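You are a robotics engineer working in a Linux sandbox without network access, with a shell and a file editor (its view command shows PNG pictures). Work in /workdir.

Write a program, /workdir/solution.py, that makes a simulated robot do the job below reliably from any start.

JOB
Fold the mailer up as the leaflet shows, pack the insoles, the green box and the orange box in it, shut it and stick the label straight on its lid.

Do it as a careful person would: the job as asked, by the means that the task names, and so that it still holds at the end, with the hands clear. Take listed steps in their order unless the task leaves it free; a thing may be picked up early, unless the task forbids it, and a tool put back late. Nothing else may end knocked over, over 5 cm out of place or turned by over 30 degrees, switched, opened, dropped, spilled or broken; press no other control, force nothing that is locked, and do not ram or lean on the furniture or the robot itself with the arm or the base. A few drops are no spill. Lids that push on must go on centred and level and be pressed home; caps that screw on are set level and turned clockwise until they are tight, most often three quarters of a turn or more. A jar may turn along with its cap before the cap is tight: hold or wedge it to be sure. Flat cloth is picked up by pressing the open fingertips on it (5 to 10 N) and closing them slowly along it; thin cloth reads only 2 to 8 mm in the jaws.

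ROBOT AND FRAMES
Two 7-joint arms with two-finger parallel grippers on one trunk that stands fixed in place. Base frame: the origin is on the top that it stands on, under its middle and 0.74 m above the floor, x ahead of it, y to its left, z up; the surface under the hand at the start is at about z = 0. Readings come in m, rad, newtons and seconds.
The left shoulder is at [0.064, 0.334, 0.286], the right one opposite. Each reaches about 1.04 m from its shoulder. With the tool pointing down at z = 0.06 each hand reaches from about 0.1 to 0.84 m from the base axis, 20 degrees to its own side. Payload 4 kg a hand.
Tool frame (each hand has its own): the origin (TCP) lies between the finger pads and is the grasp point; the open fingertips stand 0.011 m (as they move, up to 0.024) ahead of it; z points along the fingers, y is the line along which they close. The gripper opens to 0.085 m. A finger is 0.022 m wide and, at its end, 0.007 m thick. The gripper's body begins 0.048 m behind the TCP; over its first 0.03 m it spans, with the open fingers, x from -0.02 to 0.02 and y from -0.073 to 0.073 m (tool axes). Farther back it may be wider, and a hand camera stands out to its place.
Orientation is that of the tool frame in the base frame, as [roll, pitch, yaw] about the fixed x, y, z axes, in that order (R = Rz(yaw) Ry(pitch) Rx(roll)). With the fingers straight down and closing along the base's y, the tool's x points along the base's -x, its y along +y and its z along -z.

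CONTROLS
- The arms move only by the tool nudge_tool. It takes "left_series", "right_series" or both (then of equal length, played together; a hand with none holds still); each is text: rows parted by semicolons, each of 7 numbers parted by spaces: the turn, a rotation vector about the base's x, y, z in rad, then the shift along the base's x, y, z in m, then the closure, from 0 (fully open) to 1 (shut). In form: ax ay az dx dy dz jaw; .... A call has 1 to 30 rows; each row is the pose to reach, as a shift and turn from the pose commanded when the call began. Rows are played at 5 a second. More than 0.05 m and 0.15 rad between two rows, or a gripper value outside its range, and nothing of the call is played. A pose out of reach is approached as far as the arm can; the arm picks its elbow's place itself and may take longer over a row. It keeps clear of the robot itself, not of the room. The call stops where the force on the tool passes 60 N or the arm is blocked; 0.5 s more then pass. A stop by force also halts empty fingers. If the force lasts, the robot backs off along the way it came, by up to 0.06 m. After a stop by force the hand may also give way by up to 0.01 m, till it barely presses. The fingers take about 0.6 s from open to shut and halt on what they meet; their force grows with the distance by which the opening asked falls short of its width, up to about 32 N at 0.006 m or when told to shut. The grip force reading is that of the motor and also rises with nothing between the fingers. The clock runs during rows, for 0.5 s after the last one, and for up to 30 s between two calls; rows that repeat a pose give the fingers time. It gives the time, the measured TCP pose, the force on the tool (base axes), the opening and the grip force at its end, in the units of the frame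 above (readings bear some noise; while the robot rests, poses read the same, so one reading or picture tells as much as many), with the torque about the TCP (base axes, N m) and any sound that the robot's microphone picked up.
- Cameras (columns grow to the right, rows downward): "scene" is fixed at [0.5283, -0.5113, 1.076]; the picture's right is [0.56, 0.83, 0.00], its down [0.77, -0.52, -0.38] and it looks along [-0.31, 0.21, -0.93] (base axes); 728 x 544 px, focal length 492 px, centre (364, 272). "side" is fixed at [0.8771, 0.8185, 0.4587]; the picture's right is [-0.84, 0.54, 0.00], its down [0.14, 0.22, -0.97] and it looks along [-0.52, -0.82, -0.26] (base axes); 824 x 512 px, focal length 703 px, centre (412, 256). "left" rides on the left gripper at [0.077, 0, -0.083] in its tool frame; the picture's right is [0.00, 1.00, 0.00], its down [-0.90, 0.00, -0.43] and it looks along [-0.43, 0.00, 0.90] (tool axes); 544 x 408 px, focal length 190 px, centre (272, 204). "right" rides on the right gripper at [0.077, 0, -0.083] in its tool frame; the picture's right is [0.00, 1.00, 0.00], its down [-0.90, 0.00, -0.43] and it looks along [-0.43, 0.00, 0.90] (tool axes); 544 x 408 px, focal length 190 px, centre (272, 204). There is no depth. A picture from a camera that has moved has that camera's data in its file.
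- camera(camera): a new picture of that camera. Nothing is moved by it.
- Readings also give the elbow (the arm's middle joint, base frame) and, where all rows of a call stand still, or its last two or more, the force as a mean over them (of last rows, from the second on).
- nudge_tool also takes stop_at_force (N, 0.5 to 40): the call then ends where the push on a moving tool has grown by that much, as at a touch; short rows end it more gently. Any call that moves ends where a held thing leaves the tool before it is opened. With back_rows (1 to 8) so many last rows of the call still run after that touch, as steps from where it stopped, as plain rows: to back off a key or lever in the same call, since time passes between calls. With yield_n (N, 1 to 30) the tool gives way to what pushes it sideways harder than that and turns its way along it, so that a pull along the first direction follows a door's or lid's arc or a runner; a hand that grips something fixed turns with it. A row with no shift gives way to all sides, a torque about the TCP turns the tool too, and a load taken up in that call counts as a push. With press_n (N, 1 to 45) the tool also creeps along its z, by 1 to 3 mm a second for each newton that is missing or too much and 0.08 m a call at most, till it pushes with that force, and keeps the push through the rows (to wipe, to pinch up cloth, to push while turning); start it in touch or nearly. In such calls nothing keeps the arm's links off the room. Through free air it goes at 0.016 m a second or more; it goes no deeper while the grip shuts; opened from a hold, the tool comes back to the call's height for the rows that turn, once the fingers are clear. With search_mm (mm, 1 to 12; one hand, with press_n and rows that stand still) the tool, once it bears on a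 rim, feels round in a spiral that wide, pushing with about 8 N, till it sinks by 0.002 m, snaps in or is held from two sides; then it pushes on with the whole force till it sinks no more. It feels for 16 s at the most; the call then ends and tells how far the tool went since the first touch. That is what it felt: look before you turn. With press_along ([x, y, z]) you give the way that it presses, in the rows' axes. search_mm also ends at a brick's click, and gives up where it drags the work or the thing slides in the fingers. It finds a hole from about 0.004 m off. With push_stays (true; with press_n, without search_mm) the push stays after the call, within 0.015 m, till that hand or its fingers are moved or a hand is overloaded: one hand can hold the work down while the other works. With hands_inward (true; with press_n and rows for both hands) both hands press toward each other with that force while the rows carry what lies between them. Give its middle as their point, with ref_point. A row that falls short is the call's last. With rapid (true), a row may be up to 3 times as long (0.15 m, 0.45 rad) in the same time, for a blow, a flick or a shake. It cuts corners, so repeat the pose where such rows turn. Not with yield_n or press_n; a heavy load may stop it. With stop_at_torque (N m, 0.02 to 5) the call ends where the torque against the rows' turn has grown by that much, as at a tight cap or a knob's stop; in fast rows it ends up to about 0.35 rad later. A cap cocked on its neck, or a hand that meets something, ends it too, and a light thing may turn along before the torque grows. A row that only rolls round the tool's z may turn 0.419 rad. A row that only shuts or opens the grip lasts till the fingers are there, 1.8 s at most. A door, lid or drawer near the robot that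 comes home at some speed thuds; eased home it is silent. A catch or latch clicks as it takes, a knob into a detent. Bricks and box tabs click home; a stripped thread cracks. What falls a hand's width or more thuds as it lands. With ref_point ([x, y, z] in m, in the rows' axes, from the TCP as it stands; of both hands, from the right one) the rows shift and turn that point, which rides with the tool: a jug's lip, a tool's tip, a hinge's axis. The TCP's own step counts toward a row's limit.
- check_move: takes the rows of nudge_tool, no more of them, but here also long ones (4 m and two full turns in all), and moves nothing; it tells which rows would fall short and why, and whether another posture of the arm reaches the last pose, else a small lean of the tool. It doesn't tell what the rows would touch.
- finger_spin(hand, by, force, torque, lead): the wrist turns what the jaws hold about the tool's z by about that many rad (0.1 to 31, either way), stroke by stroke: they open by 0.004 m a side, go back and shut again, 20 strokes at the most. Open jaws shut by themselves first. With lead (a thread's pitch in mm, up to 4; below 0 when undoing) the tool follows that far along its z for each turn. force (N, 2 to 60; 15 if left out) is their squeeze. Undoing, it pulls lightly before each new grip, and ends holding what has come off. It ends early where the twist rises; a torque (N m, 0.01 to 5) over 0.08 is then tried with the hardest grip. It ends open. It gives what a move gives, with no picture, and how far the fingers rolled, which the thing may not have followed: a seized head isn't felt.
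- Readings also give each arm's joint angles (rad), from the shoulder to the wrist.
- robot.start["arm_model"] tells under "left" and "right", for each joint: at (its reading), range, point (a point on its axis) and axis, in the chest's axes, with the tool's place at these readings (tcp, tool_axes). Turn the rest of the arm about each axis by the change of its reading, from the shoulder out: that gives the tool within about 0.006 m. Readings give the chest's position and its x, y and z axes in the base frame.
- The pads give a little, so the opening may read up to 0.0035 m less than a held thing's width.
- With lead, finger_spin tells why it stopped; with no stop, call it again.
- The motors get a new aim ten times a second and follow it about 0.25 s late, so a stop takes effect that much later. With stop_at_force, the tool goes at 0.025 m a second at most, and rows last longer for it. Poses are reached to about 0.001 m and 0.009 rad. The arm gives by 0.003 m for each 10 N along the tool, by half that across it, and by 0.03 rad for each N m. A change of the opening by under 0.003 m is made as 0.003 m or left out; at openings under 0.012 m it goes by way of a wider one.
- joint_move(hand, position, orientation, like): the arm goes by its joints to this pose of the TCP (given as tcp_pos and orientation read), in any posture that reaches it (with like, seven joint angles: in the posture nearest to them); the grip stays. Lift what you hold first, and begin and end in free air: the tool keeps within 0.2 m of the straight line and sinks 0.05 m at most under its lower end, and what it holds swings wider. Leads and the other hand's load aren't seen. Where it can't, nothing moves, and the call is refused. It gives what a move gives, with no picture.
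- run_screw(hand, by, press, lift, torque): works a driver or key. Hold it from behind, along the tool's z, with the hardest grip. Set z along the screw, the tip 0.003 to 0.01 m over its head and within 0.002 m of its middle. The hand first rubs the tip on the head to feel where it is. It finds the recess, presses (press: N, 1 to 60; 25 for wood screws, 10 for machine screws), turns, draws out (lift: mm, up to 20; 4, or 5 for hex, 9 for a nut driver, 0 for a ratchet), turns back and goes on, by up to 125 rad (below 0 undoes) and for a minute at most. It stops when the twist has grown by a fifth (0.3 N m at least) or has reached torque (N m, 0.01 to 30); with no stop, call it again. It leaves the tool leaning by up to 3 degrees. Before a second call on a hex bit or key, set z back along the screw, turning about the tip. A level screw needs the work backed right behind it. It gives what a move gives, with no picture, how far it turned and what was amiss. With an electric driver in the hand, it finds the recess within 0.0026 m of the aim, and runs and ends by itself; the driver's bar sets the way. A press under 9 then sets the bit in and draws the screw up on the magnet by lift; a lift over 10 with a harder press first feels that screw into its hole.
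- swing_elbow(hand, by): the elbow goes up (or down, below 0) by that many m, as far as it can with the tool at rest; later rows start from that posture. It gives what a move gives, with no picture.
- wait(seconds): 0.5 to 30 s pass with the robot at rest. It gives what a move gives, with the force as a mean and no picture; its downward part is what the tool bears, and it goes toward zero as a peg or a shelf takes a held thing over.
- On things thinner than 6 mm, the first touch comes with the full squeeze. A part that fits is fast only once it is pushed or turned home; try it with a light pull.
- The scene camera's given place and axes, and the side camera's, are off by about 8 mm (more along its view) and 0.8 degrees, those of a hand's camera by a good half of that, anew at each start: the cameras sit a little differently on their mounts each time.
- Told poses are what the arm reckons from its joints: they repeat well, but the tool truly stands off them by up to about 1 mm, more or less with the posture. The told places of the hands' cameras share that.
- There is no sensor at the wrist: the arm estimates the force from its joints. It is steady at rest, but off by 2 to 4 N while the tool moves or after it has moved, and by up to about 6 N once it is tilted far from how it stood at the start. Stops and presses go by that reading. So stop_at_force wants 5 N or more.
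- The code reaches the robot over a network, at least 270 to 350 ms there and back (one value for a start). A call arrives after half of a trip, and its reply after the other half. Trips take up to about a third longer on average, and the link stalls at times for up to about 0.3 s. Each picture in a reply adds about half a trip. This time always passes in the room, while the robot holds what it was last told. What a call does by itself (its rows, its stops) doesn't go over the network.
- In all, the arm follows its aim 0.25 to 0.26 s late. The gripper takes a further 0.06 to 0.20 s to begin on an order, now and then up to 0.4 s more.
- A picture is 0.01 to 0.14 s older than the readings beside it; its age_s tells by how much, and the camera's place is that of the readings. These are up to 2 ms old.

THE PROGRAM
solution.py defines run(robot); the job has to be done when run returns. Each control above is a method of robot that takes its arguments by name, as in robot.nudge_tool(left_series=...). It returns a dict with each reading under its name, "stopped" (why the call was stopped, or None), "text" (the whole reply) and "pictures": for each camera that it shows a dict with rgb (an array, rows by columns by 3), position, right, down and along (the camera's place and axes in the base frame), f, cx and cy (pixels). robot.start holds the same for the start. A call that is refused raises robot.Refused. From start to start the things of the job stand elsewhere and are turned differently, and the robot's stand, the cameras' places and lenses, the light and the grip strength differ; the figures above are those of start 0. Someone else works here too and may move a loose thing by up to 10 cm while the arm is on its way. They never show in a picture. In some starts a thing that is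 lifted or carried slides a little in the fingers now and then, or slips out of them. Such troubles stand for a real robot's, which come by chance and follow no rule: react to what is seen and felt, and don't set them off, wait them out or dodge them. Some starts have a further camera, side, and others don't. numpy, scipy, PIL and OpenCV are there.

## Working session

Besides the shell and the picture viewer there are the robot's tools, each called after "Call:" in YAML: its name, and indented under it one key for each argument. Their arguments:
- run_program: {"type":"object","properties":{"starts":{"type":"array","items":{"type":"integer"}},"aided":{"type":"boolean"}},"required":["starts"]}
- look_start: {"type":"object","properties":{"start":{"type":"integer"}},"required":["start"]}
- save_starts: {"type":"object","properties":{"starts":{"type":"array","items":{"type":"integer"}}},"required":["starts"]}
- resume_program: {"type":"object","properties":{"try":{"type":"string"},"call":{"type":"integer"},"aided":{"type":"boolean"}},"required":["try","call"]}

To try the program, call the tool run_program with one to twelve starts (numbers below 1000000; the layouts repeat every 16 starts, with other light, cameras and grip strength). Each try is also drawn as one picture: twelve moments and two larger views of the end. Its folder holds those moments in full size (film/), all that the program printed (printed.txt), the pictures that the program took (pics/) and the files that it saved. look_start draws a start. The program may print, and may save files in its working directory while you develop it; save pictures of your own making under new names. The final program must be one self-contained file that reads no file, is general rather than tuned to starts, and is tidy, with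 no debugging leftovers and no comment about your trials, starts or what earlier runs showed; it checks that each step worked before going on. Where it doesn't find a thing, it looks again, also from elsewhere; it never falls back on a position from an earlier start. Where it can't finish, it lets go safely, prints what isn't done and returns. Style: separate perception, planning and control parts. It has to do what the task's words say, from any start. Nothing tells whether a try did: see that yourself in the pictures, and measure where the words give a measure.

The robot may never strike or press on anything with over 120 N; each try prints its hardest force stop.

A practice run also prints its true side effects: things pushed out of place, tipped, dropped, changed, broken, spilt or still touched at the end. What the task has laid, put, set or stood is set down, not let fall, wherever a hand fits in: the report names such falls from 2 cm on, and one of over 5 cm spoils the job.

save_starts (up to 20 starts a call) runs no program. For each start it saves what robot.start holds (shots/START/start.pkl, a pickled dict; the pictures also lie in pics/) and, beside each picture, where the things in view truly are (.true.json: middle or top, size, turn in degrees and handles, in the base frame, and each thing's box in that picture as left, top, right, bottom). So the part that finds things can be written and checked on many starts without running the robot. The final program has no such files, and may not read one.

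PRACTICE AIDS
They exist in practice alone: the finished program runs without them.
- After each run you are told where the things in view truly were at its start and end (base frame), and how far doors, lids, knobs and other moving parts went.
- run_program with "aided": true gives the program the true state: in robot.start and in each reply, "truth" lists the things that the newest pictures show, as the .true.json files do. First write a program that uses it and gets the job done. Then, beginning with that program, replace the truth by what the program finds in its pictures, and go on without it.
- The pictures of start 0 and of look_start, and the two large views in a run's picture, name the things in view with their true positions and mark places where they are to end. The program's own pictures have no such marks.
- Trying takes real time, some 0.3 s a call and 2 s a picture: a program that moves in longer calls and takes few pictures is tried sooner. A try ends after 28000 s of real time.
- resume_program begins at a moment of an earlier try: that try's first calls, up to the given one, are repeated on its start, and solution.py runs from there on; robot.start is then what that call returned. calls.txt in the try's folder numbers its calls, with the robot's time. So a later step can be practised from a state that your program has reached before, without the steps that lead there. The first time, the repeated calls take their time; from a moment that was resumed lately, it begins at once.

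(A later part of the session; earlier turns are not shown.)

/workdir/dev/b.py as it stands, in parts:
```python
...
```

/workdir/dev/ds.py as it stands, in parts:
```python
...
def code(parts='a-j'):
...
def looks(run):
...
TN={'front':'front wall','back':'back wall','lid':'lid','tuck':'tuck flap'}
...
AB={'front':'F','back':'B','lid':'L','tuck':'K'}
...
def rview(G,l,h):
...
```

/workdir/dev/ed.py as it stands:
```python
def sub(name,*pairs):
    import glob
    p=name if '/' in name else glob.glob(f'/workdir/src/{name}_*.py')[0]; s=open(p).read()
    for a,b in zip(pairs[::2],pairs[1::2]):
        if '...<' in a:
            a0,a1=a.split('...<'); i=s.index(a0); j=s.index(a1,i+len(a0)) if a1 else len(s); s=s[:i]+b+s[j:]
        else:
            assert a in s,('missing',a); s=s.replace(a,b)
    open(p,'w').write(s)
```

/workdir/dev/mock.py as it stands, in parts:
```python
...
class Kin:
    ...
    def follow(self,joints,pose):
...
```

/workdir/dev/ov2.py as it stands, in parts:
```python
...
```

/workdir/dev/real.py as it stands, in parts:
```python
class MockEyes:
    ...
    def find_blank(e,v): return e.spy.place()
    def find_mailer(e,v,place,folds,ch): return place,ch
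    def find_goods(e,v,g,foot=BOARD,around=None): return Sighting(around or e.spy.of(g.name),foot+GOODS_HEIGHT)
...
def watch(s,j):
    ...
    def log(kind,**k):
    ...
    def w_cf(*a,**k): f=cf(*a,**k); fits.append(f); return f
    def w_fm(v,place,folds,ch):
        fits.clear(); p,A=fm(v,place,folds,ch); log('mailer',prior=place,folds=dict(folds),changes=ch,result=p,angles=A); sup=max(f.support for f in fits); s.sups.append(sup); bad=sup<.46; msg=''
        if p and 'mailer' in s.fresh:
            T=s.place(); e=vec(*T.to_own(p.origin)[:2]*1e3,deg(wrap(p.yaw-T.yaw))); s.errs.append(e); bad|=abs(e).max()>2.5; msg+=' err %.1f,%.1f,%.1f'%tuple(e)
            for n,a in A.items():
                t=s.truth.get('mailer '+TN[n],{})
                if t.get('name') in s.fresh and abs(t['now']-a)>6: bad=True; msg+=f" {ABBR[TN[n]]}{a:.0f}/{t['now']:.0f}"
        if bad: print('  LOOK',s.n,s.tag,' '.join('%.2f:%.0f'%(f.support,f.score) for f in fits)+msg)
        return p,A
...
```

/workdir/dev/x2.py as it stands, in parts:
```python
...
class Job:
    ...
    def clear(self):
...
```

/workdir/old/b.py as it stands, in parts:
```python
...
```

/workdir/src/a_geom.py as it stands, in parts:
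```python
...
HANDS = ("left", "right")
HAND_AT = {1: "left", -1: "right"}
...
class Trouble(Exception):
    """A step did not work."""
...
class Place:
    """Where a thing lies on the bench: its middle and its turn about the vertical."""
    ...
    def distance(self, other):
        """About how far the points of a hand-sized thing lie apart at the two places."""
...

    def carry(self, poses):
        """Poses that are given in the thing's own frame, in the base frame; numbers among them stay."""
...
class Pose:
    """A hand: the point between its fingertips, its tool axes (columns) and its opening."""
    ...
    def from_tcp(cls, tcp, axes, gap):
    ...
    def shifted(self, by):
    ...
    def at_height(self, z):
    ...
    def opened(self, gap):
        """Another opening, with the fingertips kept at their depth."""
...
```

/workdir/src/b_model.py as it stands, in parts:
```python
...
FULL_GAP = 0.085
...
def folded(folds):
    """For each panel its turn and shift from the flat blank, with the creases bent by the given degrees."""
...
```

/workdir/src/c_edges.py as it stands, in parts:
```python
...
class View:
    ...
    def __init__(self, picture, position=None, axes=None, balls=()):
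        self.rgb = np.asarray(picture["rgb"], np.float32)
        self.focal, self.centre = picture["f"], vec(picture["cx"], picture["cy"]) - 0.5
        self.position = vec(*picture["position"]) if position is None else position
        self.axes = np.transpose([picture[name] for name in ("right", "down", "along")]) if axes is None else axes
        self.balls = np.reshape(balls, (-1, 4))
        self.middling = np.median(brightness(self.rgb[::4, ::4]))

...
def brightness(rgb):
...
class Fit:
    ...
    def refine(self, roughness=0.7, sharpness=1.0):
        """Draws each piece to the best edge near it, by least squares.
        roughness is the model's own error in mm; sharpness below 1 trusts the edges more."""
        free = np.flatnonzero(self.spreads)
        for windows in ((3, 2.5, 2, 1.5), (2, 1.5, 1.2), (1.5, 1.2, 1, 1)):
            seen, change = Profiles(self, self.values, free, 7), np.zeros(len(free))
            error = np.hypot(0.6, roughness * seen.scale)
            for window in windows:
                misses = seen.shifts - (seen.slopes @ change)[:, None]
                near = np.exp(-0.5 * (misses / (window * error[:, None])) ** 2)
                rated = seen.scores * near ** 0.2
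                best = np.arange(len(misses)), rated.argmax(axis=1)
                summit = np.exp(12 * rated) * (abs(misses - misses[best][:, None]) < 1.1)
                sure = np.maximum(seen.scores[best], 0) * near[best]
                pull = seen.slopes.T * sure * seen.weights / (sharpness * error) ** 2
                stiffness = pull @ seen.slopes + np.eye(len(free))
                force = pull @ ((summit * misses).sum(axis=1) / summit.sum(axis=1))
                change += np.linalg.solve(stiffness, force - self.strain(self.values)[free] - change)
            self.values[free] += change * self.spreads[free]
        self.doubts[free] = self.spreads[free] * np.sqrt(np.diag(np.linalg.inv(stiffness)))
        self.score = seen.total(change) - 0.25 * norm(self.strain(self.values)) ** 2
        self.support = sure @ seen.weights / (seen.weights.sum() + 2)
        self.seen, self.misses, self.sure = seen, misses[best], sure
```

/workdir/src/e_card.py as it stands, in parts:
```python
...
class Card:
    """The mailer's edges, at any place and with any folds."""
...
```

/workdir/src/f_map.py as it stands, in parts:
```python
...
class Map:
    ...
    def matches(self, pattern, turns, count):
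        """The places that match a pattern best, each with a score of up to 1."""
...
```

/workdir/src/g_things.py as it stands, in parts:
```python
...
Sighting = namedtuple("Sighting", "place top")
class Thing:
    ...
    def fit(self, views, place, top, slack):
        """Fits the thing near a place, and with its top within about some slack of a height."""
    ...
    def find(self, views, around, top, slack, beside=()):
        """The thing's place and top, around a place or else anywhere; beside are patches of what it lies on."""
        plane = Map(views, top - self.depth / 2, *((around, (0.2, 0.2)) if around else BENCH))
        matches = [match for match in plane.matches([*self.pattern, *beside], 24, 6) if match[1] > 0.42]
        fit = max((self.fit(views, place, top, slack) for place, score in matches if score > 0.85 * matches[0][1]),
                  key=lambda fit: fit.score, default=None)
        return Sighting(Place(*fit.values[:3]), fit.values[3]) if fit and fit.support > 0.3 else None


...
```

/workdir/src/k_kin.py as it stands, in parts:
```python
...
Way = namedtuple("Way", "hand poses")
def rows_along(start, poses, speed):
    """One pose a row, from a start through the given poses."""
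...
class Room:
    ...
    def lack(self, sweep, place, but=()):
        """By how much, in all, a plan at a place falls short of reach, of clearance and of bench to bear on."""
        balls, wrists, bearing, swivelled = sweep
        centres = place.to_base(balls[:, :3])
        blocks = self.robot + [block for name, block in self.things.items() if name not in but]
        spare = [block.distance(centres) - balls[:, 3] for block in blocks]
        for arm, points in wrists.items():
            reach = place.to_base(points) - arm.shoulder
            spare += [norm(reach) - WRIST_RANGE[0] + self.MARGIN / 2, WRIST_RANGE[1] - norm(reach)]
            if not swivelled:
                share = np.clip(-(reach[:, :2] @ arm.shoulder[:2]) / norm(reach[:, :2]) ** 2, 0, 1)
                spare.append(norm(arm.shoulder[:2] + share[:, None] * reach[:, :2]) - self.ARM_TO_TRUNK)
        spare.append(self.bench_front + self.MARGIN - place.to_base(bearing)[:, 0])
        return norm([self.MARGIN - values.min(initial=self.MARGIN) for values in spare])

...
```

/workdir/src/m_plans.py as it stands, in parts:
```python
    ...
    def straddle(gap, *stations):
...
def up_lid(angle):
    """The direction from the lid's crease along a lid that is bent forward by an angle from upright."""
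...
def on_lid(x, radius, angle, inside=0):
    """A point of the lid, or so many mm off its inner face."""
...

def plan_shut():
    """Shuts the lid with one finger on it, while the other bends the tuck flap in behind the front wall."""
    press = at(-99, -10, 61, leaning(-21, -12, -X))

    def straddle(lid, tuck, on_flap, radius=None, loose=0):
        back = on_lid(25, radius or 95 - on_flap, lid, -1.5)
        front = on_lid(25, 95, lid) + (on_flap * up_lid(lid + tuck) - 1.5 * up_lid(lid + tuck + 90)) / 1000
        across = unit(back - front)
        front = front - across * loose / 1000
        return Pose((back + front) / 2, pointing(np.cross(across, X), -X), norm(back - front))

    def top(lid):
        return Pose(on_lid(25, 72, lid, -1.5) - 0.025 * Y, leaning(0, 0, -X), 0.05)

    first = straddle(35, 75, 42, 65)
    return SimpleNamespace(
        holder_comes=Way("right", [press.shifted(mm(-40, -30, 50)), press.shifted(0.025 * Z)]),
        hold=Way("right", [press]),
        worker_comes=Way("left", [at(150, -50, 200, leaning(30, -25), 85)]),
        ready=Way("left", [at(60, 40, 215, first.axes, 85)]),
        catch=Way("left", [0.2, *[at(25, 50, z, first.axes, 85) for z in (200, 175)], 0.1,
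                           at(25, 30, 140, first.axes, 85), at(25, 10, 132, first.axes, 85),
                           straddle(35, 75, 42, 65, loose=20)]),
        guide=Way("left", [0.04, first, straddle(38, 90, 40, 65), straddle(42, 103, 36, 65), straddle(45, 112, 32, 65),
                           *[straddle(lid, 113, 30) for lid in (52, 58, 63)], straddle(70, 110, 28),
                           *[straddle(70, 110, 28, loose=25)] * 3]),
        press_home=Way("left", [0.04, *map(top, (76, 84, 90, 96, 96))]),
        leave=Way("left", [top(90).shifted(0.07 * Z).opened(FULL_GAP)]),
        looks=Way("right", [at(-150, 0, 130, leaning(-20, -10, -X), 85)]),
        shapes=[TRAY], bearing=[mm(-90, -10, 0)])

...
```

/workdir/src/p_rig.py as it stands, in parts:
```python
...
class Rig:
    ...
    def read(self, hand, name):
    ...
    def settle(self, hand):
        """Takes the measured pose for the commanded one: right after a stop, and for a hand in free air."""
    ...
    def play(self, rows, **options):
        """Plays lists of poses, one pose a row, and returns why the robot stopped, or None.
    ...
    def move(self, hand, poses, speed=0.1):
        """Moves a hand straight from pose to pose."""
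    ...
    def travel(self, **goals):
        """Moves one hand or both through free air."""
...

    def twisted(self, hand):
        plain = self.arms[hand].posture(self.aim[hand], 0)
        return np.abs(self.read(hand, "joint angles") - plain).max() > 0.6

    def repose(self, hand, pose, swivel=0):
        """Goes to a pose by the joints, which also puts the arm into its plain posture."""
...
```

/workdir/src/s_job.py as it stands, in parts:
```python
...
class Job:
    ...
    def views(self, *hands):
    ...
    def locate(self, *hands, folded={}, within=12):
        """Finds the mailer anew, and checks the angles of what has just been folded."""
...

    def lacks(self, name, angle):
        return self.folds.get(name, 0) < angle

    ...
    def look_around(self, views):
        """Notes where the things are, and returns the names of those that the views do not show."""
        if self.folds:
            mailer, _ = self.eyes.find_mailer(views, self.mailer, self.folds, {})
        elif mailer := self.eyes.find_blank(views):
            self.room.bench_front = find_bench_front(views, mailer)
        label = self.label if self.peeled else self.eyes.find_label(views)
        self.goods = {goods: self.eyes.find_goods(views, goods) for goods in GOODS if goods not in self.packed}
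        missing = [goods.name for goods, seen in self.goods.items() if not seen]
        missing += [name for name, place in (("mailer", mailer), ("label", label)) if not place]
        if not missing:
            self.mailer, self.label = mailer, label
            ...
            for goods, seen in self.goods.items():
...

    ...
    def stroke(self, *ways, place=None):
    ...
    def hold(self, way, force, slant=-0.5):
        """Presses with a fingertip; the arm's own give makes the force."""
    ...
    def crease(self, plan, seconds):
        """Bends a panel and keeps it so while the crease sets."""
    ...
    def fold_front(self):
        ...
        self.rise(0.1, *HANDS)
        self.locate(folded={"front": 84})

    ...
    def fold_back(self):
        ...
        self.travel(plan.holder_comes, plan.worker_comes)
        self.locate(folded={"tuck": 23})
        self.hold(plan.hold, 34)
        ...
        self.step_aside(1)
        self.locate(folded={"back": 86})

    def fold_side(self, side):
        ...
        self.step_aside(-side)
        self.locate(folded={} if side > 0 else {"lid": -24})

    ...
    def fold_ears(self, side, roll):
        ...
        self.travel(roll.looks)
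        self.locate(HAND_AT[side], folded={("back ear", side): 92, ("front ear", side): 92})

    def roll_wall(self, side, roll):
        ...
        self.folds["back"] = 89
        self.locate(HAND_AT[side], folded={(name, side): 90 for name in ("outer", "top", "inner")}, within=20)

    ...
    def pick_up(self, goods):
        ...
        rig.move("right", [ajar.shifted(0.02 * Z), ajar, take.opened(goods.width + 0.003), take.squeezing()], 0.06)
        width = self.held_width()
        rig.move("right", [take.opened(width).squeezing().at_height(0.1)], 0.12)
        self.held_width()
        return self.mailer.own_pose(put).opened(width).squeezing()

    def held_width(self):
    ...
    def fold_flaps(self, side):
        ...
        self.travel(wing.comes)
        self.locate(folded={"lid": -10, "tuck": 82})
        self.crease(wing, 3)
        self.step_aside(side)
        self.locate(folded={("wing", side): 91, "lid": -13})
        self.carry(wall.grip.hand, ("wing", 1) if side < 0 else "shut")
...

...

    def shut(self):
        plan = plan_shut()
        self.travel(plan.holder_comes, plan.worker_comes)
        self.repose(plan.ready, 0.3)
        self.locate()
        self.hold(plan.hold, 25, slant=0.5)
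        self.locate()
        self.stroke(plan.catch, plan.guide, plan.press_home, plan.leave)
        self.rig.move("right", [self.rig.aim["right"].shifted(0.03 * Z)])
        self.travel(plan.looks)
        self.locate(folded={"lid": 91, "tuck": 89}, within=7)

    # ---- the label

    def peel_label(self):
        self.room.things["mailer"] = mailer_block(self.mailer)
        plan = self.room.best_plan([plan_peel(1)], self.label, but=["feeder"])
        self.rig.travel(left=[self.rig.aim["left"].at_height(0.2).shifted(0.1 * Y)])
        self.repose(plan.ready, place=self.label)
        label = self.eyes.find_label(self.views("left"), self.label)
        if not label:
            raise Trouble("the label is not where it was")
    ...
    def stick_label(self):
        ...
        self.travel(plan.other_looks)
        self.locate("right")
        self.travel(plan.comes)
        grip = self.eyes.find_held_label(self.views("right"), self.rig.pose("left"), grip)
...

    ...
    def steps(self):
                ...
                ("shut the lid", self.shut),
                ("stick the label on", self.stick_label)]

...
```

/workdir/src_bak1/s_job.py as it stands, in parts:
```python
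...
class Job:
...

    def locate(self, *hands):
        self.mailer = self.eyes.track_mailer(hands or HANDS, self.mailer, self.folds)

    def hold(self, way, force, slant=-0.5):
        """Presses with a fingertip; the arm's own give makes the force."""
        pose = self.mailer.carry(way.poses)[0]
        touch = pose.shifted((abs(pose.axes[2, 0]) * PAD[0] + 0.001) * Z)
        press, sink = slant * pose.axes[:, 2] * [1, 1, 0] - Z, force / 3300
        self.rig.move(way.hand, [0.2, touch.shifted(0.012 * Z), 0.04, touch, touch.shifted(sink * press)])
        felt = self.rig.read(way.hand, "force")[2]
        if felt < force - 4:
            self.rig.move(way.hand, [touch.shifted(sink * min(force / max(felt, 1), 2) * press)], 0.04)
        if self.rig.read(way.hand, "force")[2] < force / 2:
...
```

```bash
cd /workdir && for s in 81 82 87 90 92; do python3 dev/lg.py 062_$s catch,guide,press_home,shut,leave M L K F l r lw W+ W- | tail -22; done | cut -c1-150; for s in 81 82 87 90 92 95; do grep -c . runs/062_start$s/calls.txt; done
```

```text
## 062_start81
16 leave M=156,-172,2,107,0 F=24 l=4,1,32 lw=0.0
41 leave M=283,-161,2,90,0 F=83 K=22 l=1,-0,-2 r=2,3,33
75 leave M=265,-160,2,92,0
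165 leave M=252,-119,2,101,0 F=90 l=4,1,30 r=1,2,-0
288 holder_comes M=251,-149,2,108,0 L=-13 K=80 W+=92 W-=90 l=0,-0,-2
296 catch M=255,-146,2,105,0 L=26 l=1,5,2 r=-2,-0,31
297 guide L=46 K=120 l=2,0,0 lw=36.8 r=-1,0,3
298 guide M=257,-145,2,104,0 F=87 L=62 K=108 l=-1,4,4 lw=63.2 r=0,-1,32
299 press_home F=89 L=92 K=88 l=3,4,11 lw=51.2
300 leave l=2,1,-2
301 shut r=1,1,-1
## 062_start82
16 leave M=194,-166,2,99,0 F=24 l=1,-1,32 lw=0.0
41 leave M=281,-160,2,90,0 F=83 K=24 l=0,-0,-0 r=2,6,33
65 leave M=283,-161,2,90,0
110 leave M=251,-119,2,102,0 F=90 l=2,1,30 r=0,2,-0
233 holder_comes M=250,-149,2,108,0 L=-12 K=79 W+=91 W-=90 l=-0,0,2
241 catch L=29 r=-2,4,32
242 guide M=252,-147,2,106,0 L=66 K=106 l=0,5,5 lw=60.0
243 press_home L=92 K=88 l=-1,0,7 lw=50.7
244 leave l=-1,-2,1
245 shut r=3,3,0
## 062_start87
16 leave M=197,-252,2,80,0 F=24 l=-1,4,33 lw=0.0
41 leave M=282,-159,2,90,0 F=83 K=23 l=1,1,-1 r=1,2,36
64 leave M=284,-160,2,90,0 r=2,1,27
109 leave M=251,-120,2,102,0 F=90 l=3,4,26 r=-2,2,0
260 holder_comes M=251,-149,2,108,0 L=-13 K=80 W+=92 W-=95 l=-3,-1,-1 r=-0,-2,1
261 ready l=1,0,0
268 catch M=253,-147,2,107,0 L=29 r=-2,-2,32
269 guide L=65 K=106 lw=60.8
270 press_home L=92 K=88 l=-0,-0,7 lw=50.7
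271 leave L=76 K=100 l=1,-1,-2
272 shut r=-0,-1,-1
298 catch r=-2,0,31
299 guide lw=60.1
300 press_home L=92 K=88 l=1,1,8 lw=50.4
301 leave l=1,0,0
302 shut r=-1,0,-2
## 062_start90
16 leave M=210,-172,2,66,0 F=24 l=2,2,32 lw=0.0
42 leave M=281,-160,2,90,0 F=83 K=23 l=0,-0,1 r=2,2,35
66 leave M=283,-161,2,90,0 F=81 r=1,-1,35
112 leave M=253,-120,2,102,0 F=90 l=2,1,31 r=-1,-1,-0
235 holder_comes M=251,-150,2,108,0 L=-13 K=80 W+=92 W-=91 l=1,-1,2
243 catch M=252,-148,2,107,0 L=29 l=1,3,0 r=-6,-1,29
244 guide L=65 K=106 l=-1,1,4 lw=60.8
245 press_home L=92 K=88 l=2,-1,7 lw=50.0
246 leave l=1,-1,-0
247 shut r=-2,-1,-0
## 062_start92
16 leave M=223,-235,2,81,0 F=24 l=3,0,33 lw=0.0
41 leave M=282,-160,2,90,0 F=83 K=22 l=1,0,-1 r=6,4,34
65 leave M=284,-162,2,90,0 r=1,1,31
110 leave M=252,-120,2,103,0 F=90 l=4,1,28 r=1,-0,-1
233 holder_comes M=249,-150,2,108,0 L=-13 K=80 W+=91 W-=90 l=1,-2,-1
241 catch L=30 l=1,4,-1 r=-2,0,31
242 guide M=251,-149,2,107,0 L=66 K=105 l=-2,2,5 lw=60.5
243 press_home L=92 K=88 lw=50.9
244 leave l=0,2,-3
245 shut L=77 K=100 r=0,-1,-1
263 holder_comes l=-0,-1,1
271 catch r=-2,-0,33
272 guide lw=60.0
273 press_home L=92 K=88 l=2,1,8 lw=49.6
274 leave l=1,1,-0
275 shut r=1,-0,1
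323
316
324
269
297
356
```

```bash
cd /workdir && cat > dev/q.py <<'E'
import json,sys,glob,numpy as np
# exact mailer movement (own frame) per call
d=glob.glob('/workdir/runs/'+sys.argv[1].replace('_','_start'))[0]; lo,hi=map(int,sys.argv[2].split('-')); M0=None
for l in map(json.loads,open(d+'/log.jsonl')):
    if not lo<=l['n']<=hi: continue
    tr=l.get('truth') or []; tr=tr.get('things',[]) if isinstance(tr,dict) else tr; T={t['name']:t for t in tr}
    if 'mailer' not in T: continue
    m=T['mailer']; a=np.radians(m['yaw'])
    if M0 is None: M0=m; R=np.array([[np.cos(a),-np.sin(a),0],[np.sin(a),np.cos(a),0],[0,0,1]])
    print(l['n'],l['tag'],((np.array(m['centre'])-M0['centre'])@R*1e3).round(1),round(m['yaw']-M0['yaw'],1),m['tilt'],[T.get('mailer '+n,{}).get('now') for n in('lid','tuck flap','back wall','front wall','right lid wing','left lid wing')],*[(np.array(l[h+'_force'])@R).round(0) for h in('left','right') if 'left_force' in l])
E
python3 dev/q.py 062_95 246-257
```

```text
246 shut:ready [0. 0. 0.] 0.0 0 [-13.4, 79.4, None, 90.2, 91.6, 90.7]
247 shut:ready [0. 0. 0.] 0.0 0 [-13.4, 79.4, None, 90.2, 91.6, 90.7]
248 hold:hold [0. 0. 0.] 0.0 0 [-13.4, 79.4, None, 90.2, 91.6, 90.7] [ 1. -1. -2.] [-1. -1. 10.]
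249 hold:hold [0. 0. 0.] 0.0 0 [-13.4, 79.4, None, 90.2, 91.6, 90.7] [ 1. -1. -2.] [-3. -1. 29.]
250 hold:hold [0. 0. 0.] 0.0 0 [-13.4, 79.4, None, 90.2, 91.6, 90.7]
251 hold:hold [0. 0. 0.] 0.0 0 [-13.4, 79.4, None, 90.2, 91.6, 90.7]
252 shut:catch [ 0.7 -4.4  0. ] -3.0 0 [26.0, 79.3, None, None, 91.6, 90.7] [ 2.  3. -1.] [-3. -1. 28.]
253 shut:guide [ 1.3 -5.7  0. ] -3.0 0 [55.6, 104.4, None, 88.1, 91.6, 90.7] [-1.  5. 14.] [-3. -2. 29.]
254 shut:press_home [ 1.6 -7.9  0. ] -4.0 0 [56.0, 97.1, None, 89.4, 91.6, 90.7] [ 1. -2.  2.] [-0. -4.  3.]
255 shut:press_home [ 1.6 -7.9  0. ] -4.0 0 [85.7, 53.6, None, 91.3, None, 90.7] [ 3.  5. 17.] [-3. -4. 30.]
256 shut:leave [ 1.6 -7.9  0. ] -4.0 0 [45.6, 63.9, None, None, 91.6, 90.7] [-1. -0. -2.] [-3. -4. 31.]
257 shut [ 1.6 -7.9  0. ] -4.0 0 [45.5, 63.9, None, None, 91.6, 90.7] [-1. -0. -2.] [-1. -2. -1.]
```

```bash
cd /workdir && cat > dev/o8.py <<'E'
from ds import *
import sys
from multiprocessing import Pool
G=code('a-m'); globals().update({k:v for k,v in G.items() if not k.startswith('__')}); card=Card()
def one(l):
    V=[rview(G,l,h) for h in l['files']]; P=Place(*l['prior'][1:]); ch=l['changes']
    a=card.fit(V,P,{**l['folds'],**ch},ch); b=card.fit(V,P,l['folds'],ch)
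    an=lambda f:','.join('%.0f'%f.values[3+card.names[1:].index(n)] for n in ch)
    return ','.join(AB[n] for n in ch),'%.2f:%.0f(%s) %+.2f:%.2f(%s)'%(a.support,a.score,an(a),b.support-a.support,b.score/a.score,an(b))
L=[l for d in sorted(glob.glob('/workdir/runs/062_*')) for l in looks(d) if l['kind']=='mailer' and l['changes']]
with Pool(2) as p: R=p.map(one,L)
D={}
for k,v in R: D.setdefault(k,[]).append(v)
for k in D: print(k,' | '.join(D[k]))
E
cd dev && time OMP_NUM_THREADS=1 python3 o8.py
```

```text
F 0.56:82(85) -0.21:0.52(35) | 0.56:84(85) -0.20:0.59(34) | 0.53:79(86) -0.20:0.54(36) | 0.56:87(87) -0.18:0.59(35) | 0.52:78(85) -0.18:0.53(35) | 0.55:79(85) -0.18:0.66(43)
K 0.65:68(26) +0.00:1.00(26) | 0.62:62(27) +0.00:1.00(27) | 0.59:60(25) +0.00:1.00(25) | 0.63:64(27) +0.00:1.00(27) | 0.60:58(25) +0.00:1.00(25) | 0.58:58(25) +0.00:1.00(25)
B 0.64:124(87) -0.16:0.61(11) | 0.64:126(87) -0.18:0.58(17) | 0.62:124(87) -0.15:0.63(18) | 0.64:130(88) -0.14:0.65(20) | 0.64:127(88) -0.14:0.63(17) | 0.64:123(87) -0.15:0.64(12)
Eb+,Ef+ 0.53:46(93,93) -0.10:0.75(-13,-3) | 0.56:50(93,92) -0.08:0.82(-15,-2) | 0.65:60(91,92) -0.12:0.77(-10,-13) | 0.56:52(88,93) -0.06:0.83(-18,-1) | 0.61:56(93,92) -0.11:0.79(-12,-2) | 0.53:44(92,90) -0.10:0.75(-17,-3)
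O+,T+,I+ 0.62:50(89,91,98) -0.13:0.80(60,57,52) | 0.60:47(89,91,97) -0.13:0.78(61,60,52) | 0.65:54(89,95,93) -0.15:0.76(61,60,50) | 0.61:47(89,93,95) -0.14:0.81(62,68,63) | 0.66:53(89,92,96) -0.16:0.75(62,61,54) | 0.69:55(89,94,94) -0.15:0.80(62,59,53)
Eb-,Ef- 0.62:52(94,96) -0.11:0.78(-15,-2) | 0.59:48(95,95) -0.08:0.82(-12,-1) | 0.66:56(94,94) -0.12:0.76(-15,-1) | 0.68:57(94,94) -0.11:0.79(-19,-1) | 0.61:51(95,94) -0.13:0.74(-13,-1) | 0.65:54(95,93) -0.12:0.77(-13,-2)
O-,T-,I- 0.63:45(90,90,98) -0.13:0.80(62,58,54) | 0.65:47(89,90,98) -0.15:0.79(61,59,53) | 0.67:50(89,93,94) -0.17:0.73(62,66,60) | 0.67:49(89,91,97) -0.14:0.80(62,58,53) | 0.65:48(89,91,97) -0.17:0.75(61,59,54) | 0.67:49(89,92,96) -0.15:0.77(63,59,54)
L 0.62:93(-23) -0.00:0.97(-23) | 0.63:102(-24) -0.01:0.98(-23) | 0.60:94(-23) +0.00:0.97(-23) | 0.62:96(-23) +0.00:0.97(-23) | 0.64:101(-24) -0.00:0.97(-24) | 0.61:91(-23) -0.00:0.97(-23)
L,K 0.65:86(-8,81) -0.04:0.89(-8,34) | 0.59:79(-13,78) +0.00:1.00(-13,78) | 0.53:59(85,91) -0.20:0.73(-25,82) | 0.61:75(-9,80) -0.04:0.87(-10,19) | 0.60:81(-14,81) +0.00:1.00(-14,81) | 0.55:70(87,92) -0.19:0.68(-19,86) | 0.64:80(-9,80) -0.07:0.86(-8,41) | 0.56:72(-12,78) -0.00:1.00(-12,78) | 0.60:78(-13,79) -0.00:1.00(-13,79) | 0.49:55(84,92) -0.21:0.72(-14,75) | 0.54:61(87,89) -0.01:1.00(86,90) | 0.65:87(-8,79) -0.06:0.88(-9,35) | 0.61:78(-16,80) -0.00:1.00(-16,80) | 0.58:62(86,91) -0.23:0.75(-1,82) | 0.61:72(-10,80) -0.06:0.87(-9,44) | 0.62:83(-15,80) +0.00:1.00(-16,80) | 0.60:67(77,95) -0.29:0.67(-20,80) | 0.57:65(87,88) +0.00:1.13(87,90) | 0.58:76(-10,81) -0.06:0.85(-10,44) | 0.62:83(-16,81) +0.00:1.00(-16,81) | 0.33:30(85,83) -0.13:0.84(-20,88)
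W-,L 0.61:70(89,-15) -0.04:0.98(-3,-13) | 0.61:69(89,-14) -0.02:0.95(-1,-12) | 0.55:56(89,-14) -0.00:1.09(-0,-12) | 0.55:58(94,-14) -0.03:0.98(-3,-10) | 0.62:74(91,-14) -0.03:0.96(-11,-13) | 0.60:66(90,-16) -0.04:0.97(-2,-12) | 0.51:57(88,-15) -0.02:0.96(-2,-14)
W+,L 0.58:72(91,-13) -0.04:0.93(-6,-10) | 0.61:75(91,-14) -0.04:0.95(-10,-14) | 0.54:64(93,-14) -0.05:0.93(-2,-11) | 0.54:67(91,-15) -0.00:0.98(-1,-12) | 0.57:66(91,-15) -0.03:0.97(-5,-14) | 0.62:73(92,-15) -0.04:0.97(-7,-13)
real	0m56.694s
user	1m48.056s
sys	0m0.357s
```

```bash
cd /workdir/dev && cat > o9.py <<'E'
from ds import *
import sys
from multiprocessing import Pool
G=code('a-m'); globals().update({k:v for k,v in G.items() if not k.startswith('__')}); card=Card()
def one(l):
    V=[rview(G,l,h) for h in l['files']]; P=Place(*l['prior'][1:]); ch=l['changes']; o='%s:%d true %.0f,%.0f '%(l['dir'][-2:],l['n'],*[l['truth']['mailer '+TN[n]]['now'] for n in ch])
    an=lambda f:','.join('%.0f'%f.values[3+card.names[1:].index(n)] for n in ch)
    for h in((91,89),(76,100),(50,64)):
        a=card.fit(V,P,{**l['folds'],'lid':h[0],'tuck':h[1]},ch); o+=' %.2f:%.0f(%s)'%(a.support,a.score,an(a))
    return o
L=[l for d in sorted(glob.glob('/workdir/runs/062_*')) for l in looks(d) if l['kind']=='mailer' and l['changes'].get('lid',0)>80]
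with Pool(2) as p: print('\n'.join(p.map(one,L)))
E
OMP_NUM_THREADS=1 python3 o9.py; python3 ov2.py 2 062_87:275 062_90:250
```

```text
81:302 true 90,89  0.53:59(85,91) 0.54:59(85,92) 0.38:33(36,74)
82:246 true 91,89  0.55:70(87,92) 0.59:66(87,98) 0.36:29(28,49)
87:273 true 76,100  0.49:55(84,92) 0.58:65(76,98) 0.47:45(75,63)
87:303 true 90,89  0.54:61(87,89) 0.53:66(86,90) 0.41:37(37,77)
90:248 true 90,89  0.58:62(86,91) 0.56:56(86,97) 0.47:47(34,83)
92:246 true 77,100  0.60:67(77,95) 0.59:70(78,96) 0.60:58(76,96)
92:276 true 90,90  0.57:65(87,88) 0.57:66(86,90) 0.36:33(59,61)
95:258 true 46,64  0.33:30(85,83) 0.36:30(86,99) 0.53:54(43,66)
```

View /workdir/v/a.png

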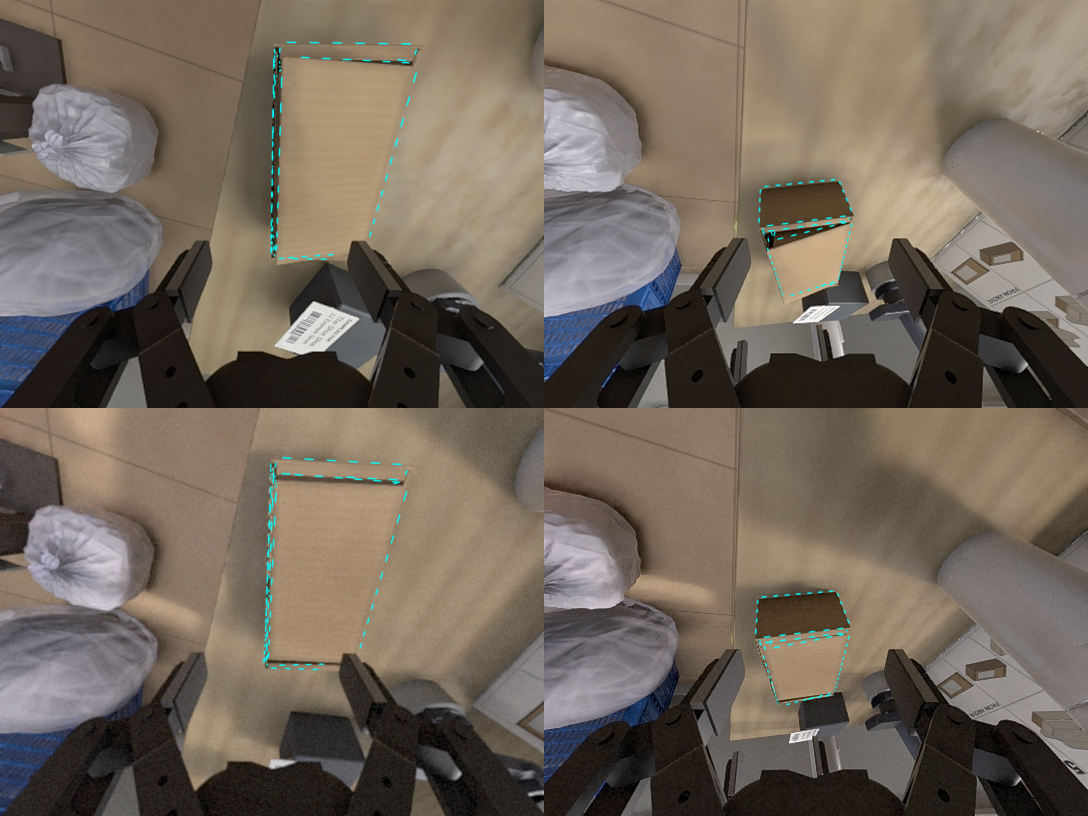

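```bash
cd /workdir && cp -r src src_bak2 && PYTHONPATH=dev python3 - <<'E'
from ed import sub
sub('c',"        self.middling = np.median(brightness(self.rgb[::4, ::4]))","        self.middling = min(np.median(brightness(self.rgb[::4, ::4])), np.log(130))",
"        self.seen, self.misses, self.sure = seen, misses[best], sure\n","")
sub('g',"        fit = max((self.fit(views, place...<        return Sighting",
'''        places = [place for place, score in matches if score > 0.85 * matches[0][1]]
        fits = [fit for place in places if (fit := self.fit(views, place, top, slack)).support > 0.3]
        if around and (fit := self.fit(views, around, top, slack)).support > 0.5:
            fits.append(fit)
        fit = max(fits, key=lambda fit: fit.score, default=None)
''',"        return Sighting(Place(*fit.values[:3]), fit.values[3]) if fit and fit.support > 0.3 else None","        return fit and Sighting(Place(*fit.values[:3]), fit.values[3])")
sub('h',"    def find_mailer(...<    @staticmethod",'''    def find_mailer(self, views, place, folds, outcomes):
        """The mailer's place, near where it was, and the angles of the folds that were meant to change.
        The first of the outcomes is the meant one; another has to fit clearly better."""
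        meant = outcomes[0]
        fits = [self.card.fit(views, place, {**folds, **outcome}, meant) for outcome in outcomes]
        fit = max(fits, key=lambda fit: fit.support + 0.02 * (fit is fits[0]))
        if fit.support < 0.46:
            moved = self.card.fit(views, place, {**folds, **meant}, meant, widely=True)
            if moved.support > max(fit.support + 0.04, 0.42) and moved.score > fit.score:
                fit = moved
        angles = dict(zip(self.card.names[1:], fit.values[3:]))
        return Place(*fit.values[:3]) if fit.support > 0.32 else None, {name: angles[name] for name in meant}

''')
sub('s',"    def locate(self, *hands...<        if amiss:",'''    def locate(self, *hands):
        self.check({}, hands, otherwise=())

    def check(self, meant, hands=HANDS, otherwise=({},), within=12):
        """Finds the mailer anew, and checks the angles of what has just been folded."""
        place, angles = self.eyes.find_mailer(self.views(*hands), self.mailer, self.folds, [meant, *otherwise])
        if place is None:
            raise Trouble("the mailer is not where it was")
        moved, self.mailer = place.distance(self.mailer), place
        amiss = {name: angle for name, angle in angles.items() if abs(angle - meant[name]) > within}
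        self.folds.update({**meant, **amiss})
''',"self.mailer, self.folds, {})","self.mailer, self.folds, [{}])",
'self.locate(folded={"front": 84})','self.check({"front": 84})',
'self.locate(folded={"tuck": 23})','self.check({"tuck": 23}, otherwise=())',
'self.locate(folded={"back": 86})','self.check({"back": 86})',
'self.locate(folded={} if side > 0 else {"lid": -24})','self.check({} if side > 0 else {"lid": -24}, otherwise=())',
'self.locate(HAND_AT[side], folded={("back ear", side): 92, ("front ear", side): 92})','self.check({("back ear", side): 92, ("front ear", side): 92}, [HAND_AT[side]])',
'self.locate(HAND_AT[side], folded={(name, side): 90 for name in ("outer", "top", "inner")}, within=20)','self.check({(name, side): 90 for name in ("outer", "top", "inner")}, [HAND_AT[side]], within=20)',
'self.locate(folded={"lid": -10, "tuck": 82})','self.check({"lid": -10, "tuck": 82})',
'self.locate(folded={("wing", side): 91, "lid": -13})','self.check({("wing", side): 91, "lid": -13})',
"    def shut(self):...<    # ---- the label",'''    def shut(self):
        plan = plan_shut(self.folds["lid"], self.folds["tuck"])
        self.travel(plan.holder_comes, plan.worker_comes)
        self.repose(plan.ready, 0.3)
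        self.locate()
        self.hold(plan.hold, 25, slant=0.5)
        self.locate()
        if self.lacks("lid", 62) or self.lacks("tuck", 80):
            self.stroke(plan.catch, plan.guide)
        else:
            self.stroke(plan.descend)
        self.crease(plan, 8)
        self.rig.move("right", [self.rig.aim["right"].shifted(0.03 * Z)], 0.04)
        self.travel(plan.looks)
        self.check_lid()

    def check_lid(self):
        sprung_back, flap_outside = {"lid": 76, "tuck": 100}, {"lid": 50, "tuck": 64}
        self.check({"lid": 89, "tuck": 92}, otherwise=[sprung_back, flap_outside], within=7.5)

''')
sub('m',"def plan_shut():","def plan_shut(lid=-13, tuck=80):",
"    def straddle(lid, tuck, on_flap...<        across =",'''    def straddle(angle, bend, on_flap, radius=None, loose=0):
        angle = max(angle, min(lid, 50))
        back = on_lid(25, radius or 95 - on_flap, angle, -1.5)
        front = on_lid(25, 95, angle) + (on_flap * up_lid(angle + bend) - 1.5 * up_lid(angle + bend + 90)) / 1000
''',"    def top(lid):\n        return Pose(on_lid(25, 72, lid, -1.5)","    def top(angle):\n        return Pose(on_lid(25, 72, angle, -1.5)",
"    first = straddle(35, 75, 42, 65)","    first = straddle(35, min(tuck, 75), 42, 65)","straddle(35, 75, 42, 65, loose=20)","straddle(35, min(tuck, 75), 42, 65, loose=20)",
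"                           *[straddle(lid, 113, 30)...<        looks=",'''                           straddle(52, 113, 30), straddle(58, 113, 30), straddle(63, 113, 28, 66),
                           straddle(70, 110, 23, 68)]),
        descend=Way("left", [0.2, top(70).at_height(0.2), top(70).shifted(0.03 * Z)]),
        bend=Way("left", [0.04, *map(top, (76, 84, 90, 96, 96))]),
        relax=Way("left", [0.02, top(90), top(90).shifted(0.012 * Z), 0.1, top(90).shifted(0.07 * Z).opened(FULL_GAP)]),
''')
sub('k',"spare.append(self.bench_front + self.MARGIN - place","spare.append(self.bench_front + self.MARGIN / 2 - place")
sub('dev/real.py',"def find_mailer(e,v,place,folds,ch): return place,ch","def find_mailer(e,v,place,folds,o): return place,o[0]",
"    def w_fm(v,place,folds,ch):\n        fits.clear(); p,A=fm(v,place,folds,ch);","    def w_fm(v,place,folds,o):\n        fits.clear(); ch=o[0]; p,A=fm(v,place,folds,o);")
E
cat dev/pl.py; python3 dev/b.py real @062_start95:243 FROM=9 TO=9
```

```text
import glob,sys,time,pickle; sys.path.insert(0,'dev'); from lay import things
exec(''.join(open(f).read() for f in sorted(glob.glob('src/[a-n]_*.py'))))
f=lambda p:'%4.0f,%4.0f,%3.0f'%(p.origin[0]*1e3,p.origin[1]*1e3,deg(p.yaw))
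def room_of(n):
    s=pickle.load(open(f'shots/{n}/start.pkl','rb')); T=things(n); P=lambda k:Place(*T[k]['centre'][:2],rad(T[k]['yaw']))
    room=Room({h:Arm(s['arm_model'][h],vec(*s['chest position'])) for h in HANDS})
    room.things['feeder']=feeder_block(P('label'))
    for g in GOODS:
        if g.name in T: room.things[g.name]=board_block(g,P(g.name))
    room.bench_front=P('mailer').to_base(np.vstack(list(panel_corners({}).values())))[:,0].max()
    room.bench_front=.305 if n in(1,15) else .36
    return room,P
if __name__=='__main__':
  for n in map(int,sys.argv[1:]):
    room,P=room_of(n); t=time.time(); bp=room.best_place; out=[]
    def spy(plans,handy):
        b=bp(plans,handy); L=[room.lack(room.sweep(p),b)*1e3 for p in plans]; out.append(f(b)+('!%d:%.0f'%(np.argmax(L),max(L)) if max(L)>1 else '')); return b
    room.best_place=spy; choose_places(room); print(n,'|'.join(out),'%.0fs'%(time.time()-t))
9:259 [259] t31 M(250,-149,108) F90 B89 L-13 K79 Ef+89 Eb+89 O+90 T+89 I+90 W+92 Ef-89 Eb-89 O-90 T-87 I-92 W-91
mock ok, t 31
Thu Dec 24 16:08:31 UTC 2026
```

Call:
resume_program:
  try: "062_start95"
  call: 243
  aided: true

```text
start 95: the program ran to its end; ended at 632 s after 17 calls; force stops 0; side effects: none; picture: runs/063_start95/film.png
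truly, at the start (base frame, m): mailer middle [0.152, -0.175, 0.002], turned 79.0 degrees; insoles middle [-0.008, -0.566, 0.017], turned 87.0 degrees; mailer inside top [0.148, -0.174, 0.003], turned 79.0 degrees; green box middle [0.072, -0.571, 0.017], turned 87.0 degrees; orange box middle [0.157, -0.576, 0.017], turned 87.0 degrees; label middle [0.108, 0.165, 0.075], turned 115.0 degrees; mailer right front ear middle [0.25, -0.081, 0.002], turned to -0.0 degrees (shut 90.0, open 0.0); work t-shirt middle [-0.102, -0.832, 0.048], its own corners (two of the hem, then the upper outer ends) [[-0.111, -0.738, 0.008], [-0.083, -0.842, 0.006], [-0.231, -0.751, 0.016], [-0.043, -0.763, 0.005]], the middle of its top edge [-0.135, -0.942, 0.008], 12% lying open; mailer right inner wall middle [0.189, 0.012, 0.002], turned to -0.0 degrees (shut 90.0, open 0.0); mailer right wall top middle [0.182, -0.02, 0.002], turned to -0.0 degrees (shut 90.0, open 0.0); mailer right outer wall middle [0.176, -0.053, 0.002], turned to -0.0 degrees (shut 90.0, open 0.0); laundry tub middle [-0.125, -0.84, 0.043], turned -180.0 degrees; mailer front wall middle [0.23, -0.19, 0.002], turned to 0.0 degrees (shut 90.0, open 0.0); goods board middle [0.067, -0.571, 0.005], turned 87.0 degrees; mailer right back ear middle [0.097, -0.051, 0.002], turned to 0.0 degrees (shut 90.0, open 0.0); mailer left front ear middle [0.208, -0.299, 0.002], turned to -0.0 degrees (shut 90.0, open 0.0)
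truly, at the end (base frame, m): mailer middle [0.255, -0.145, 0.002], turned 104.0 degrees; insoles middle [0.255, -0.146, 0.011], turned -72.0 degrees; mailer inside top [0.252, -0.146, 0.003], turned 104.0 degrees; green box middle [0.255, -0.144, 0.027], turned -77.0 degrees; orange box middle [0.255, -0.144, 0.043], turned -77.0 degrees; label middle [0.108, 0.165, 0.075], turned 115.0 degrees; mailer lid middle [0.255, -0.145, 0.061], turned to 90.8 degrees (shut 90.0, open 0.0); mailer left wall top middle [0.277, -0.232, 0.063], turned to 87.2 degrees (shut 90.0, open 0.0); mailer right wall top middle [0.234, -0.057, 0.063], turned to 88.5 degrees (shut 90.0, open 0.0); mailer tuck flap middle [0.301, -0.134, 0.032], turned to 88.8 degrees (shut 90.0, open 0.0); mailer front wall middle [0.303, -0.133, 0.032], turned to 89.2 degrees (shut 90.0, open 0.0); mailer left outer wall middle [0.278, -0.236, 0.032], turned to 89.6 degrees (shut 90.0, open 0.0); mailer left lid wing middle [0.274, -0.224, 0.039], turned to 90.7 degrees (shut 90.0, open 0.0); mailer right lid wing middle [0.235, -0.066, 0.039], turned to 91.6 degrees (shut 90.0, open 0.0); mailer left inner wall middle [0.276, -0.229, 0.033], turned to 92.1 degrees (shut 90.0, open 0.0); mailer left front ear middle [0.304, -0.225, 0.031], turned to 89.9 degrees (shut 90.0, open 0.0)
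truly, parts that move: mailer right front ear turns from 90 (shut) to 0 (open) degrees: -0 at the start, -27.4 to 160.8 on the way, 89.4 at the end; mailer right inner wall turns from 90 (shut) to 0 (open) degrees: -0 at the start, -0 to 112 on the way, 90.2 at the end; mailer right wall top turns from 90 (shut) to 0 (open) degrees: -0 at the start, -0 to 98.6 on the way, 88.5 at the end; mailer right outer wall turns from 90 (shut) to 0 (open) degrees: -0 at the start, -0 to 90.5 on the way, 89.5 at the end; mailer front wall turns from 90 (shut) to 0 (open) degrees: 0 at the start, 0 to 146.3 on the way, 89.2 at the end; mailer right back ear turns from 90 (shut) to 0 (open) degrees: 0 at the start, -12.7 to 156.2 on the way, 89.4 at the end; mailer left front ear turns from 90 (shut) to 0 (open) degrees: -0 at the start, -27.4 to 162.8 on the way, 89.9 at the end; mailer left inner wall turns from 90 (shut) to 0 (open) degrees: -0 at the start, -0 to 114.5 on the way, 92.1 at the end
9:260 [260] t631 M(255,-145,104) F89 B89 L91 K89 Ef+89 Eb+89 O+90 T+88 I+90 W+92 Ef-90 Eb-90 O-90 T-87 I-92 W-91
minsup 0.55 maxerr [0.8 0.9 0.3]
```

```bash
cd /workdir && python3 dev/q.py 063_95 250-258 && PYTHONPATH=dev python3 - <<'E'
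from ed import sub
sub('s',"    def lacks(self",'''    def follow(self, hand):
        """Keeps track of the mailer while the other hand carries something to it."""
        with contextlib.suppress(Trouble):
            self.locate(hand)

    def lacks(self''',
"        self.held_width()\n        self.travel(Way(\"right\", [put.at_height(0.1)]))","        self.held_width()\n        self.follow(\"left\")\n        self.travel(Way(\"right\", [put.at_height(0.1)]))",
"    def shut(self):...<        self.travel(plan.holder_comes",'''    def shut(self):
        plan = plan_shut(self.folds["lid"], self.folds["tuck"])
        if self.lacks("lid", 85):
            self.close_lid(plan)
        self.travel(plan.looks)
        sprung_back, flap_outside = {"lid": 76, "tuck": 100}, {"lid": 50, "tuck": 64}
        self.check({"lid": 89, "tuck": 92}, otherwise=[sprung_back, flap_outside], within=7.5)

    def close_lid(self, plan):
''',"        self.travel(plan.looks)\n        self.check_lid()...<    # ---- the label","\n",
'''        self.locate("right")
        self.travel(plan.comes)''','''        self.follow("right")
        self.travel(plan.comes, plan.other_looks)''',
'''                ("stick the label on", self.stick_label)]''','''                ("stick the label on", self.stick_label),
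                ("make sure that the lid stays shut", self.shut)]''')
sub('p','''        """Opens the fingers a little...<            now =''','''        """Sets down any load, opens the fingers a little, and draws each hand back and up as far as it goes."""
        for hand in sorted(HANDS, key=lambda hand: self.read(hand, "force")[2] + self.read(hand, "finger_force")):
            self.settle(hand)
            if self.read(hand, "width") > self.aim[hand].gap + 0.03 and self.read(hand, "finger_force") > 10:
                self.lower(hand, self.aim[hand].at_height(0))
''',"    def twisted(self",'''    def lower(self, hand, pose):
        """Moves a load toward a pose until it touches down."""
        self.play({hand: rows_along(self.aim[hand], [pose], 0.025)}, stop_at_force=6)
        self.settle(hand)

    def twisted(self''')
sub('s','''        low = self.mailer.carry([put.shifted((0.035 if self.packed else 0.029) * Z)])...<        clear =''','''        low = self.mailer.carry([put.shifted((0.035 if self.packed else 0.029) * Z)])[0]
        rig.lower("right", low)
        loose = Pose.from_tcp(rig.aim["right"].tcp, low.axes, goods.free)
''')
E
cd dev; sed -i "s/for h in l\['files'\]\]/for h in ['right']]/" o9.py; OMP_NUM_THREADS=1 python3 o9.py; cd ..; python3 dev/lg.py 062_90 152-182 ins gre ora r rw rp | cut -c1-170
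```

```text
250 hold:hold [0. 0. 0.] 0.0 0 [-13.4, 79.4, None, 90.2, 91.6, 90.7]
251 hold:hold [0. 0. 0.] 0.0 0 [-13.4, 79.4, None, 90.2, 91.6, 90.7]
252 shut:catch [ 0.7 -4.4  0. ] -3.0 0 [25.9, 79.3, None, None, 91.6, 90.7] [2. 2. 0.] [-4. -2. 30.]
253 shut:guide [ 2.  -6.9  0. ] -4.0 0 [61.6, 123.9, None, 90.2, 91.6, 90.7] [-1.  0.  6.] [-3. -2. 30.]
254 crease:bend [ 2.  -6.9  0. ] -4.0 0 [91.5, 88.1, None, 89.2, None, 90.7] [-2.  0.  7.] [-3. -3. 30.]
255 crease [ 2.  -6.9  0. ] -4.0 0 [91.5, 88.1, None, 89.2, None, 90.7] [-1.  1.  7.] [-3. -2. 30.]
256 crease:relax [ 2.  -6.9  0. ] -4.0 0 [91.3, 88.3, None, 89.2, None, 90.7] [-1. -1. -2.] [-3. -2. 29.]
257 shut [ 2.3 -6.   0. ] -4.0 0 [90.8, 88.8, None, 89.2, None, 90.7] [-1. -1. -2.] [-0. -1.  1.]
258 shut:looks [ 2.3 -6.   0. ] -4.0 0 [90.8, 88.8, None, 89.2, 91.6, 90.7] [-1. -1. -2.] [-1. -1. -2.]
81:302 true 90,89  0.66:34(86,82) 0.63:31(88,99) 0.43:26(39,70)
82:246 true 91,89  0.62:31(87,90) 0.62:30(87,98) 0.43:26(34,68)
87:273 true 76,100  0.65:29(77,95) 0.63:30(76,99) 0.39:26(40,65)
87:303 true 90,89  0.65:37(90,88) 0.61:30(86,99) 0.48:28(32,57)
90:248 true 90,89  0.68:36(87,86) 0.68:35(87,98) 0.47:30(36,65)
92:246 true 77,100  0.63:29(79,90) 0.64:29(78,99) 0.36:23(41,63)
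92:276 true 90,90  0.60:32(91,89) 0.63:31(88,99) 0.43:26(33,60)
95:258 true 46,64  0.54:25(104,89) 0.56:25(71,99) 0.63:39(45,63)
## 062_start90
152 cam ins=39,-554,17,93,0,9,25 gre=119,-550,17,93,0,9,25 ora=204,-546,17,93,0,9,25
153 pick_up rp=299,-360,130
154 come_over rp=43,-570,100
156 come_over rw=64.4 rp=40,-574,58
158 pick_up ins=38,-553,17,99,0,9,25 rw=26.4 rp=41,-574,35
159 pick_up ins=38,-553,106,99,0,98,114 rp=40,-575,124
160 set_down ins=281,-359,106,-80,0,98,115 rp=279,-337,124
161 set_down ins=252,-158,106,-80,0,97,114 rp=250,-136,124
162 set_down ins=253,-160,91,-81,0,83,99 rp=251,-138,109
163 set_down ins=254,-160,41,-81,0,32,49 rp=252,-138,58
164 set_down ins=254,-160,11,-82,0,3,19 rw=59.3 rp=251,-138,129
166 pick_up rp=294,-354,131
167 come_over rp=117,-551,101
169 come_over rw=68.0 rp=120,-550,56
171 pick_up rw=52.8 rp=120,-550,34
172 pick_up gre=119,-551,107,93,0,99,115 rp=120,-550,124
173 set_down gre=279,-356,107,-86,0,98,115 rp=279,-356,124
174 set_down gre=252,-156,106,-87,0,98,115 rp=251,-155,123
175 set_down gre=252,-156,92,-87,0,84,100 rp=252,-155,109
176 set_down gre=252,-156,44,-87,0,36,52 rp=252,-156,61
177 set_down gre=251,-156,27,-87,0,19,35 rw=67.6 rp=252,-156,128
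179 pick_up rp=295,-353,131
180 come_over rp=203,-547,101
182 come_over rw=60.4 rp=205,-544,59
```

```bash
cd /workdir && grep -n "low\b\|0\.029\|0\.035" dev/x3.py | head -8 | cut -c1-250; ls -d runs/04[5-9]*; for r in 045 046 047; do python3 dev/lg.py $r 105-135 ins gre ora r rw F B M 2>/dev/null | cut -c1-150 | head -24; done
```

```text
runs/045_start0
runs/046_start0
runs/047_start0
runs/048_start0
runs/049_start0
## 045_start0
## 046_start0
## 047_start0
```

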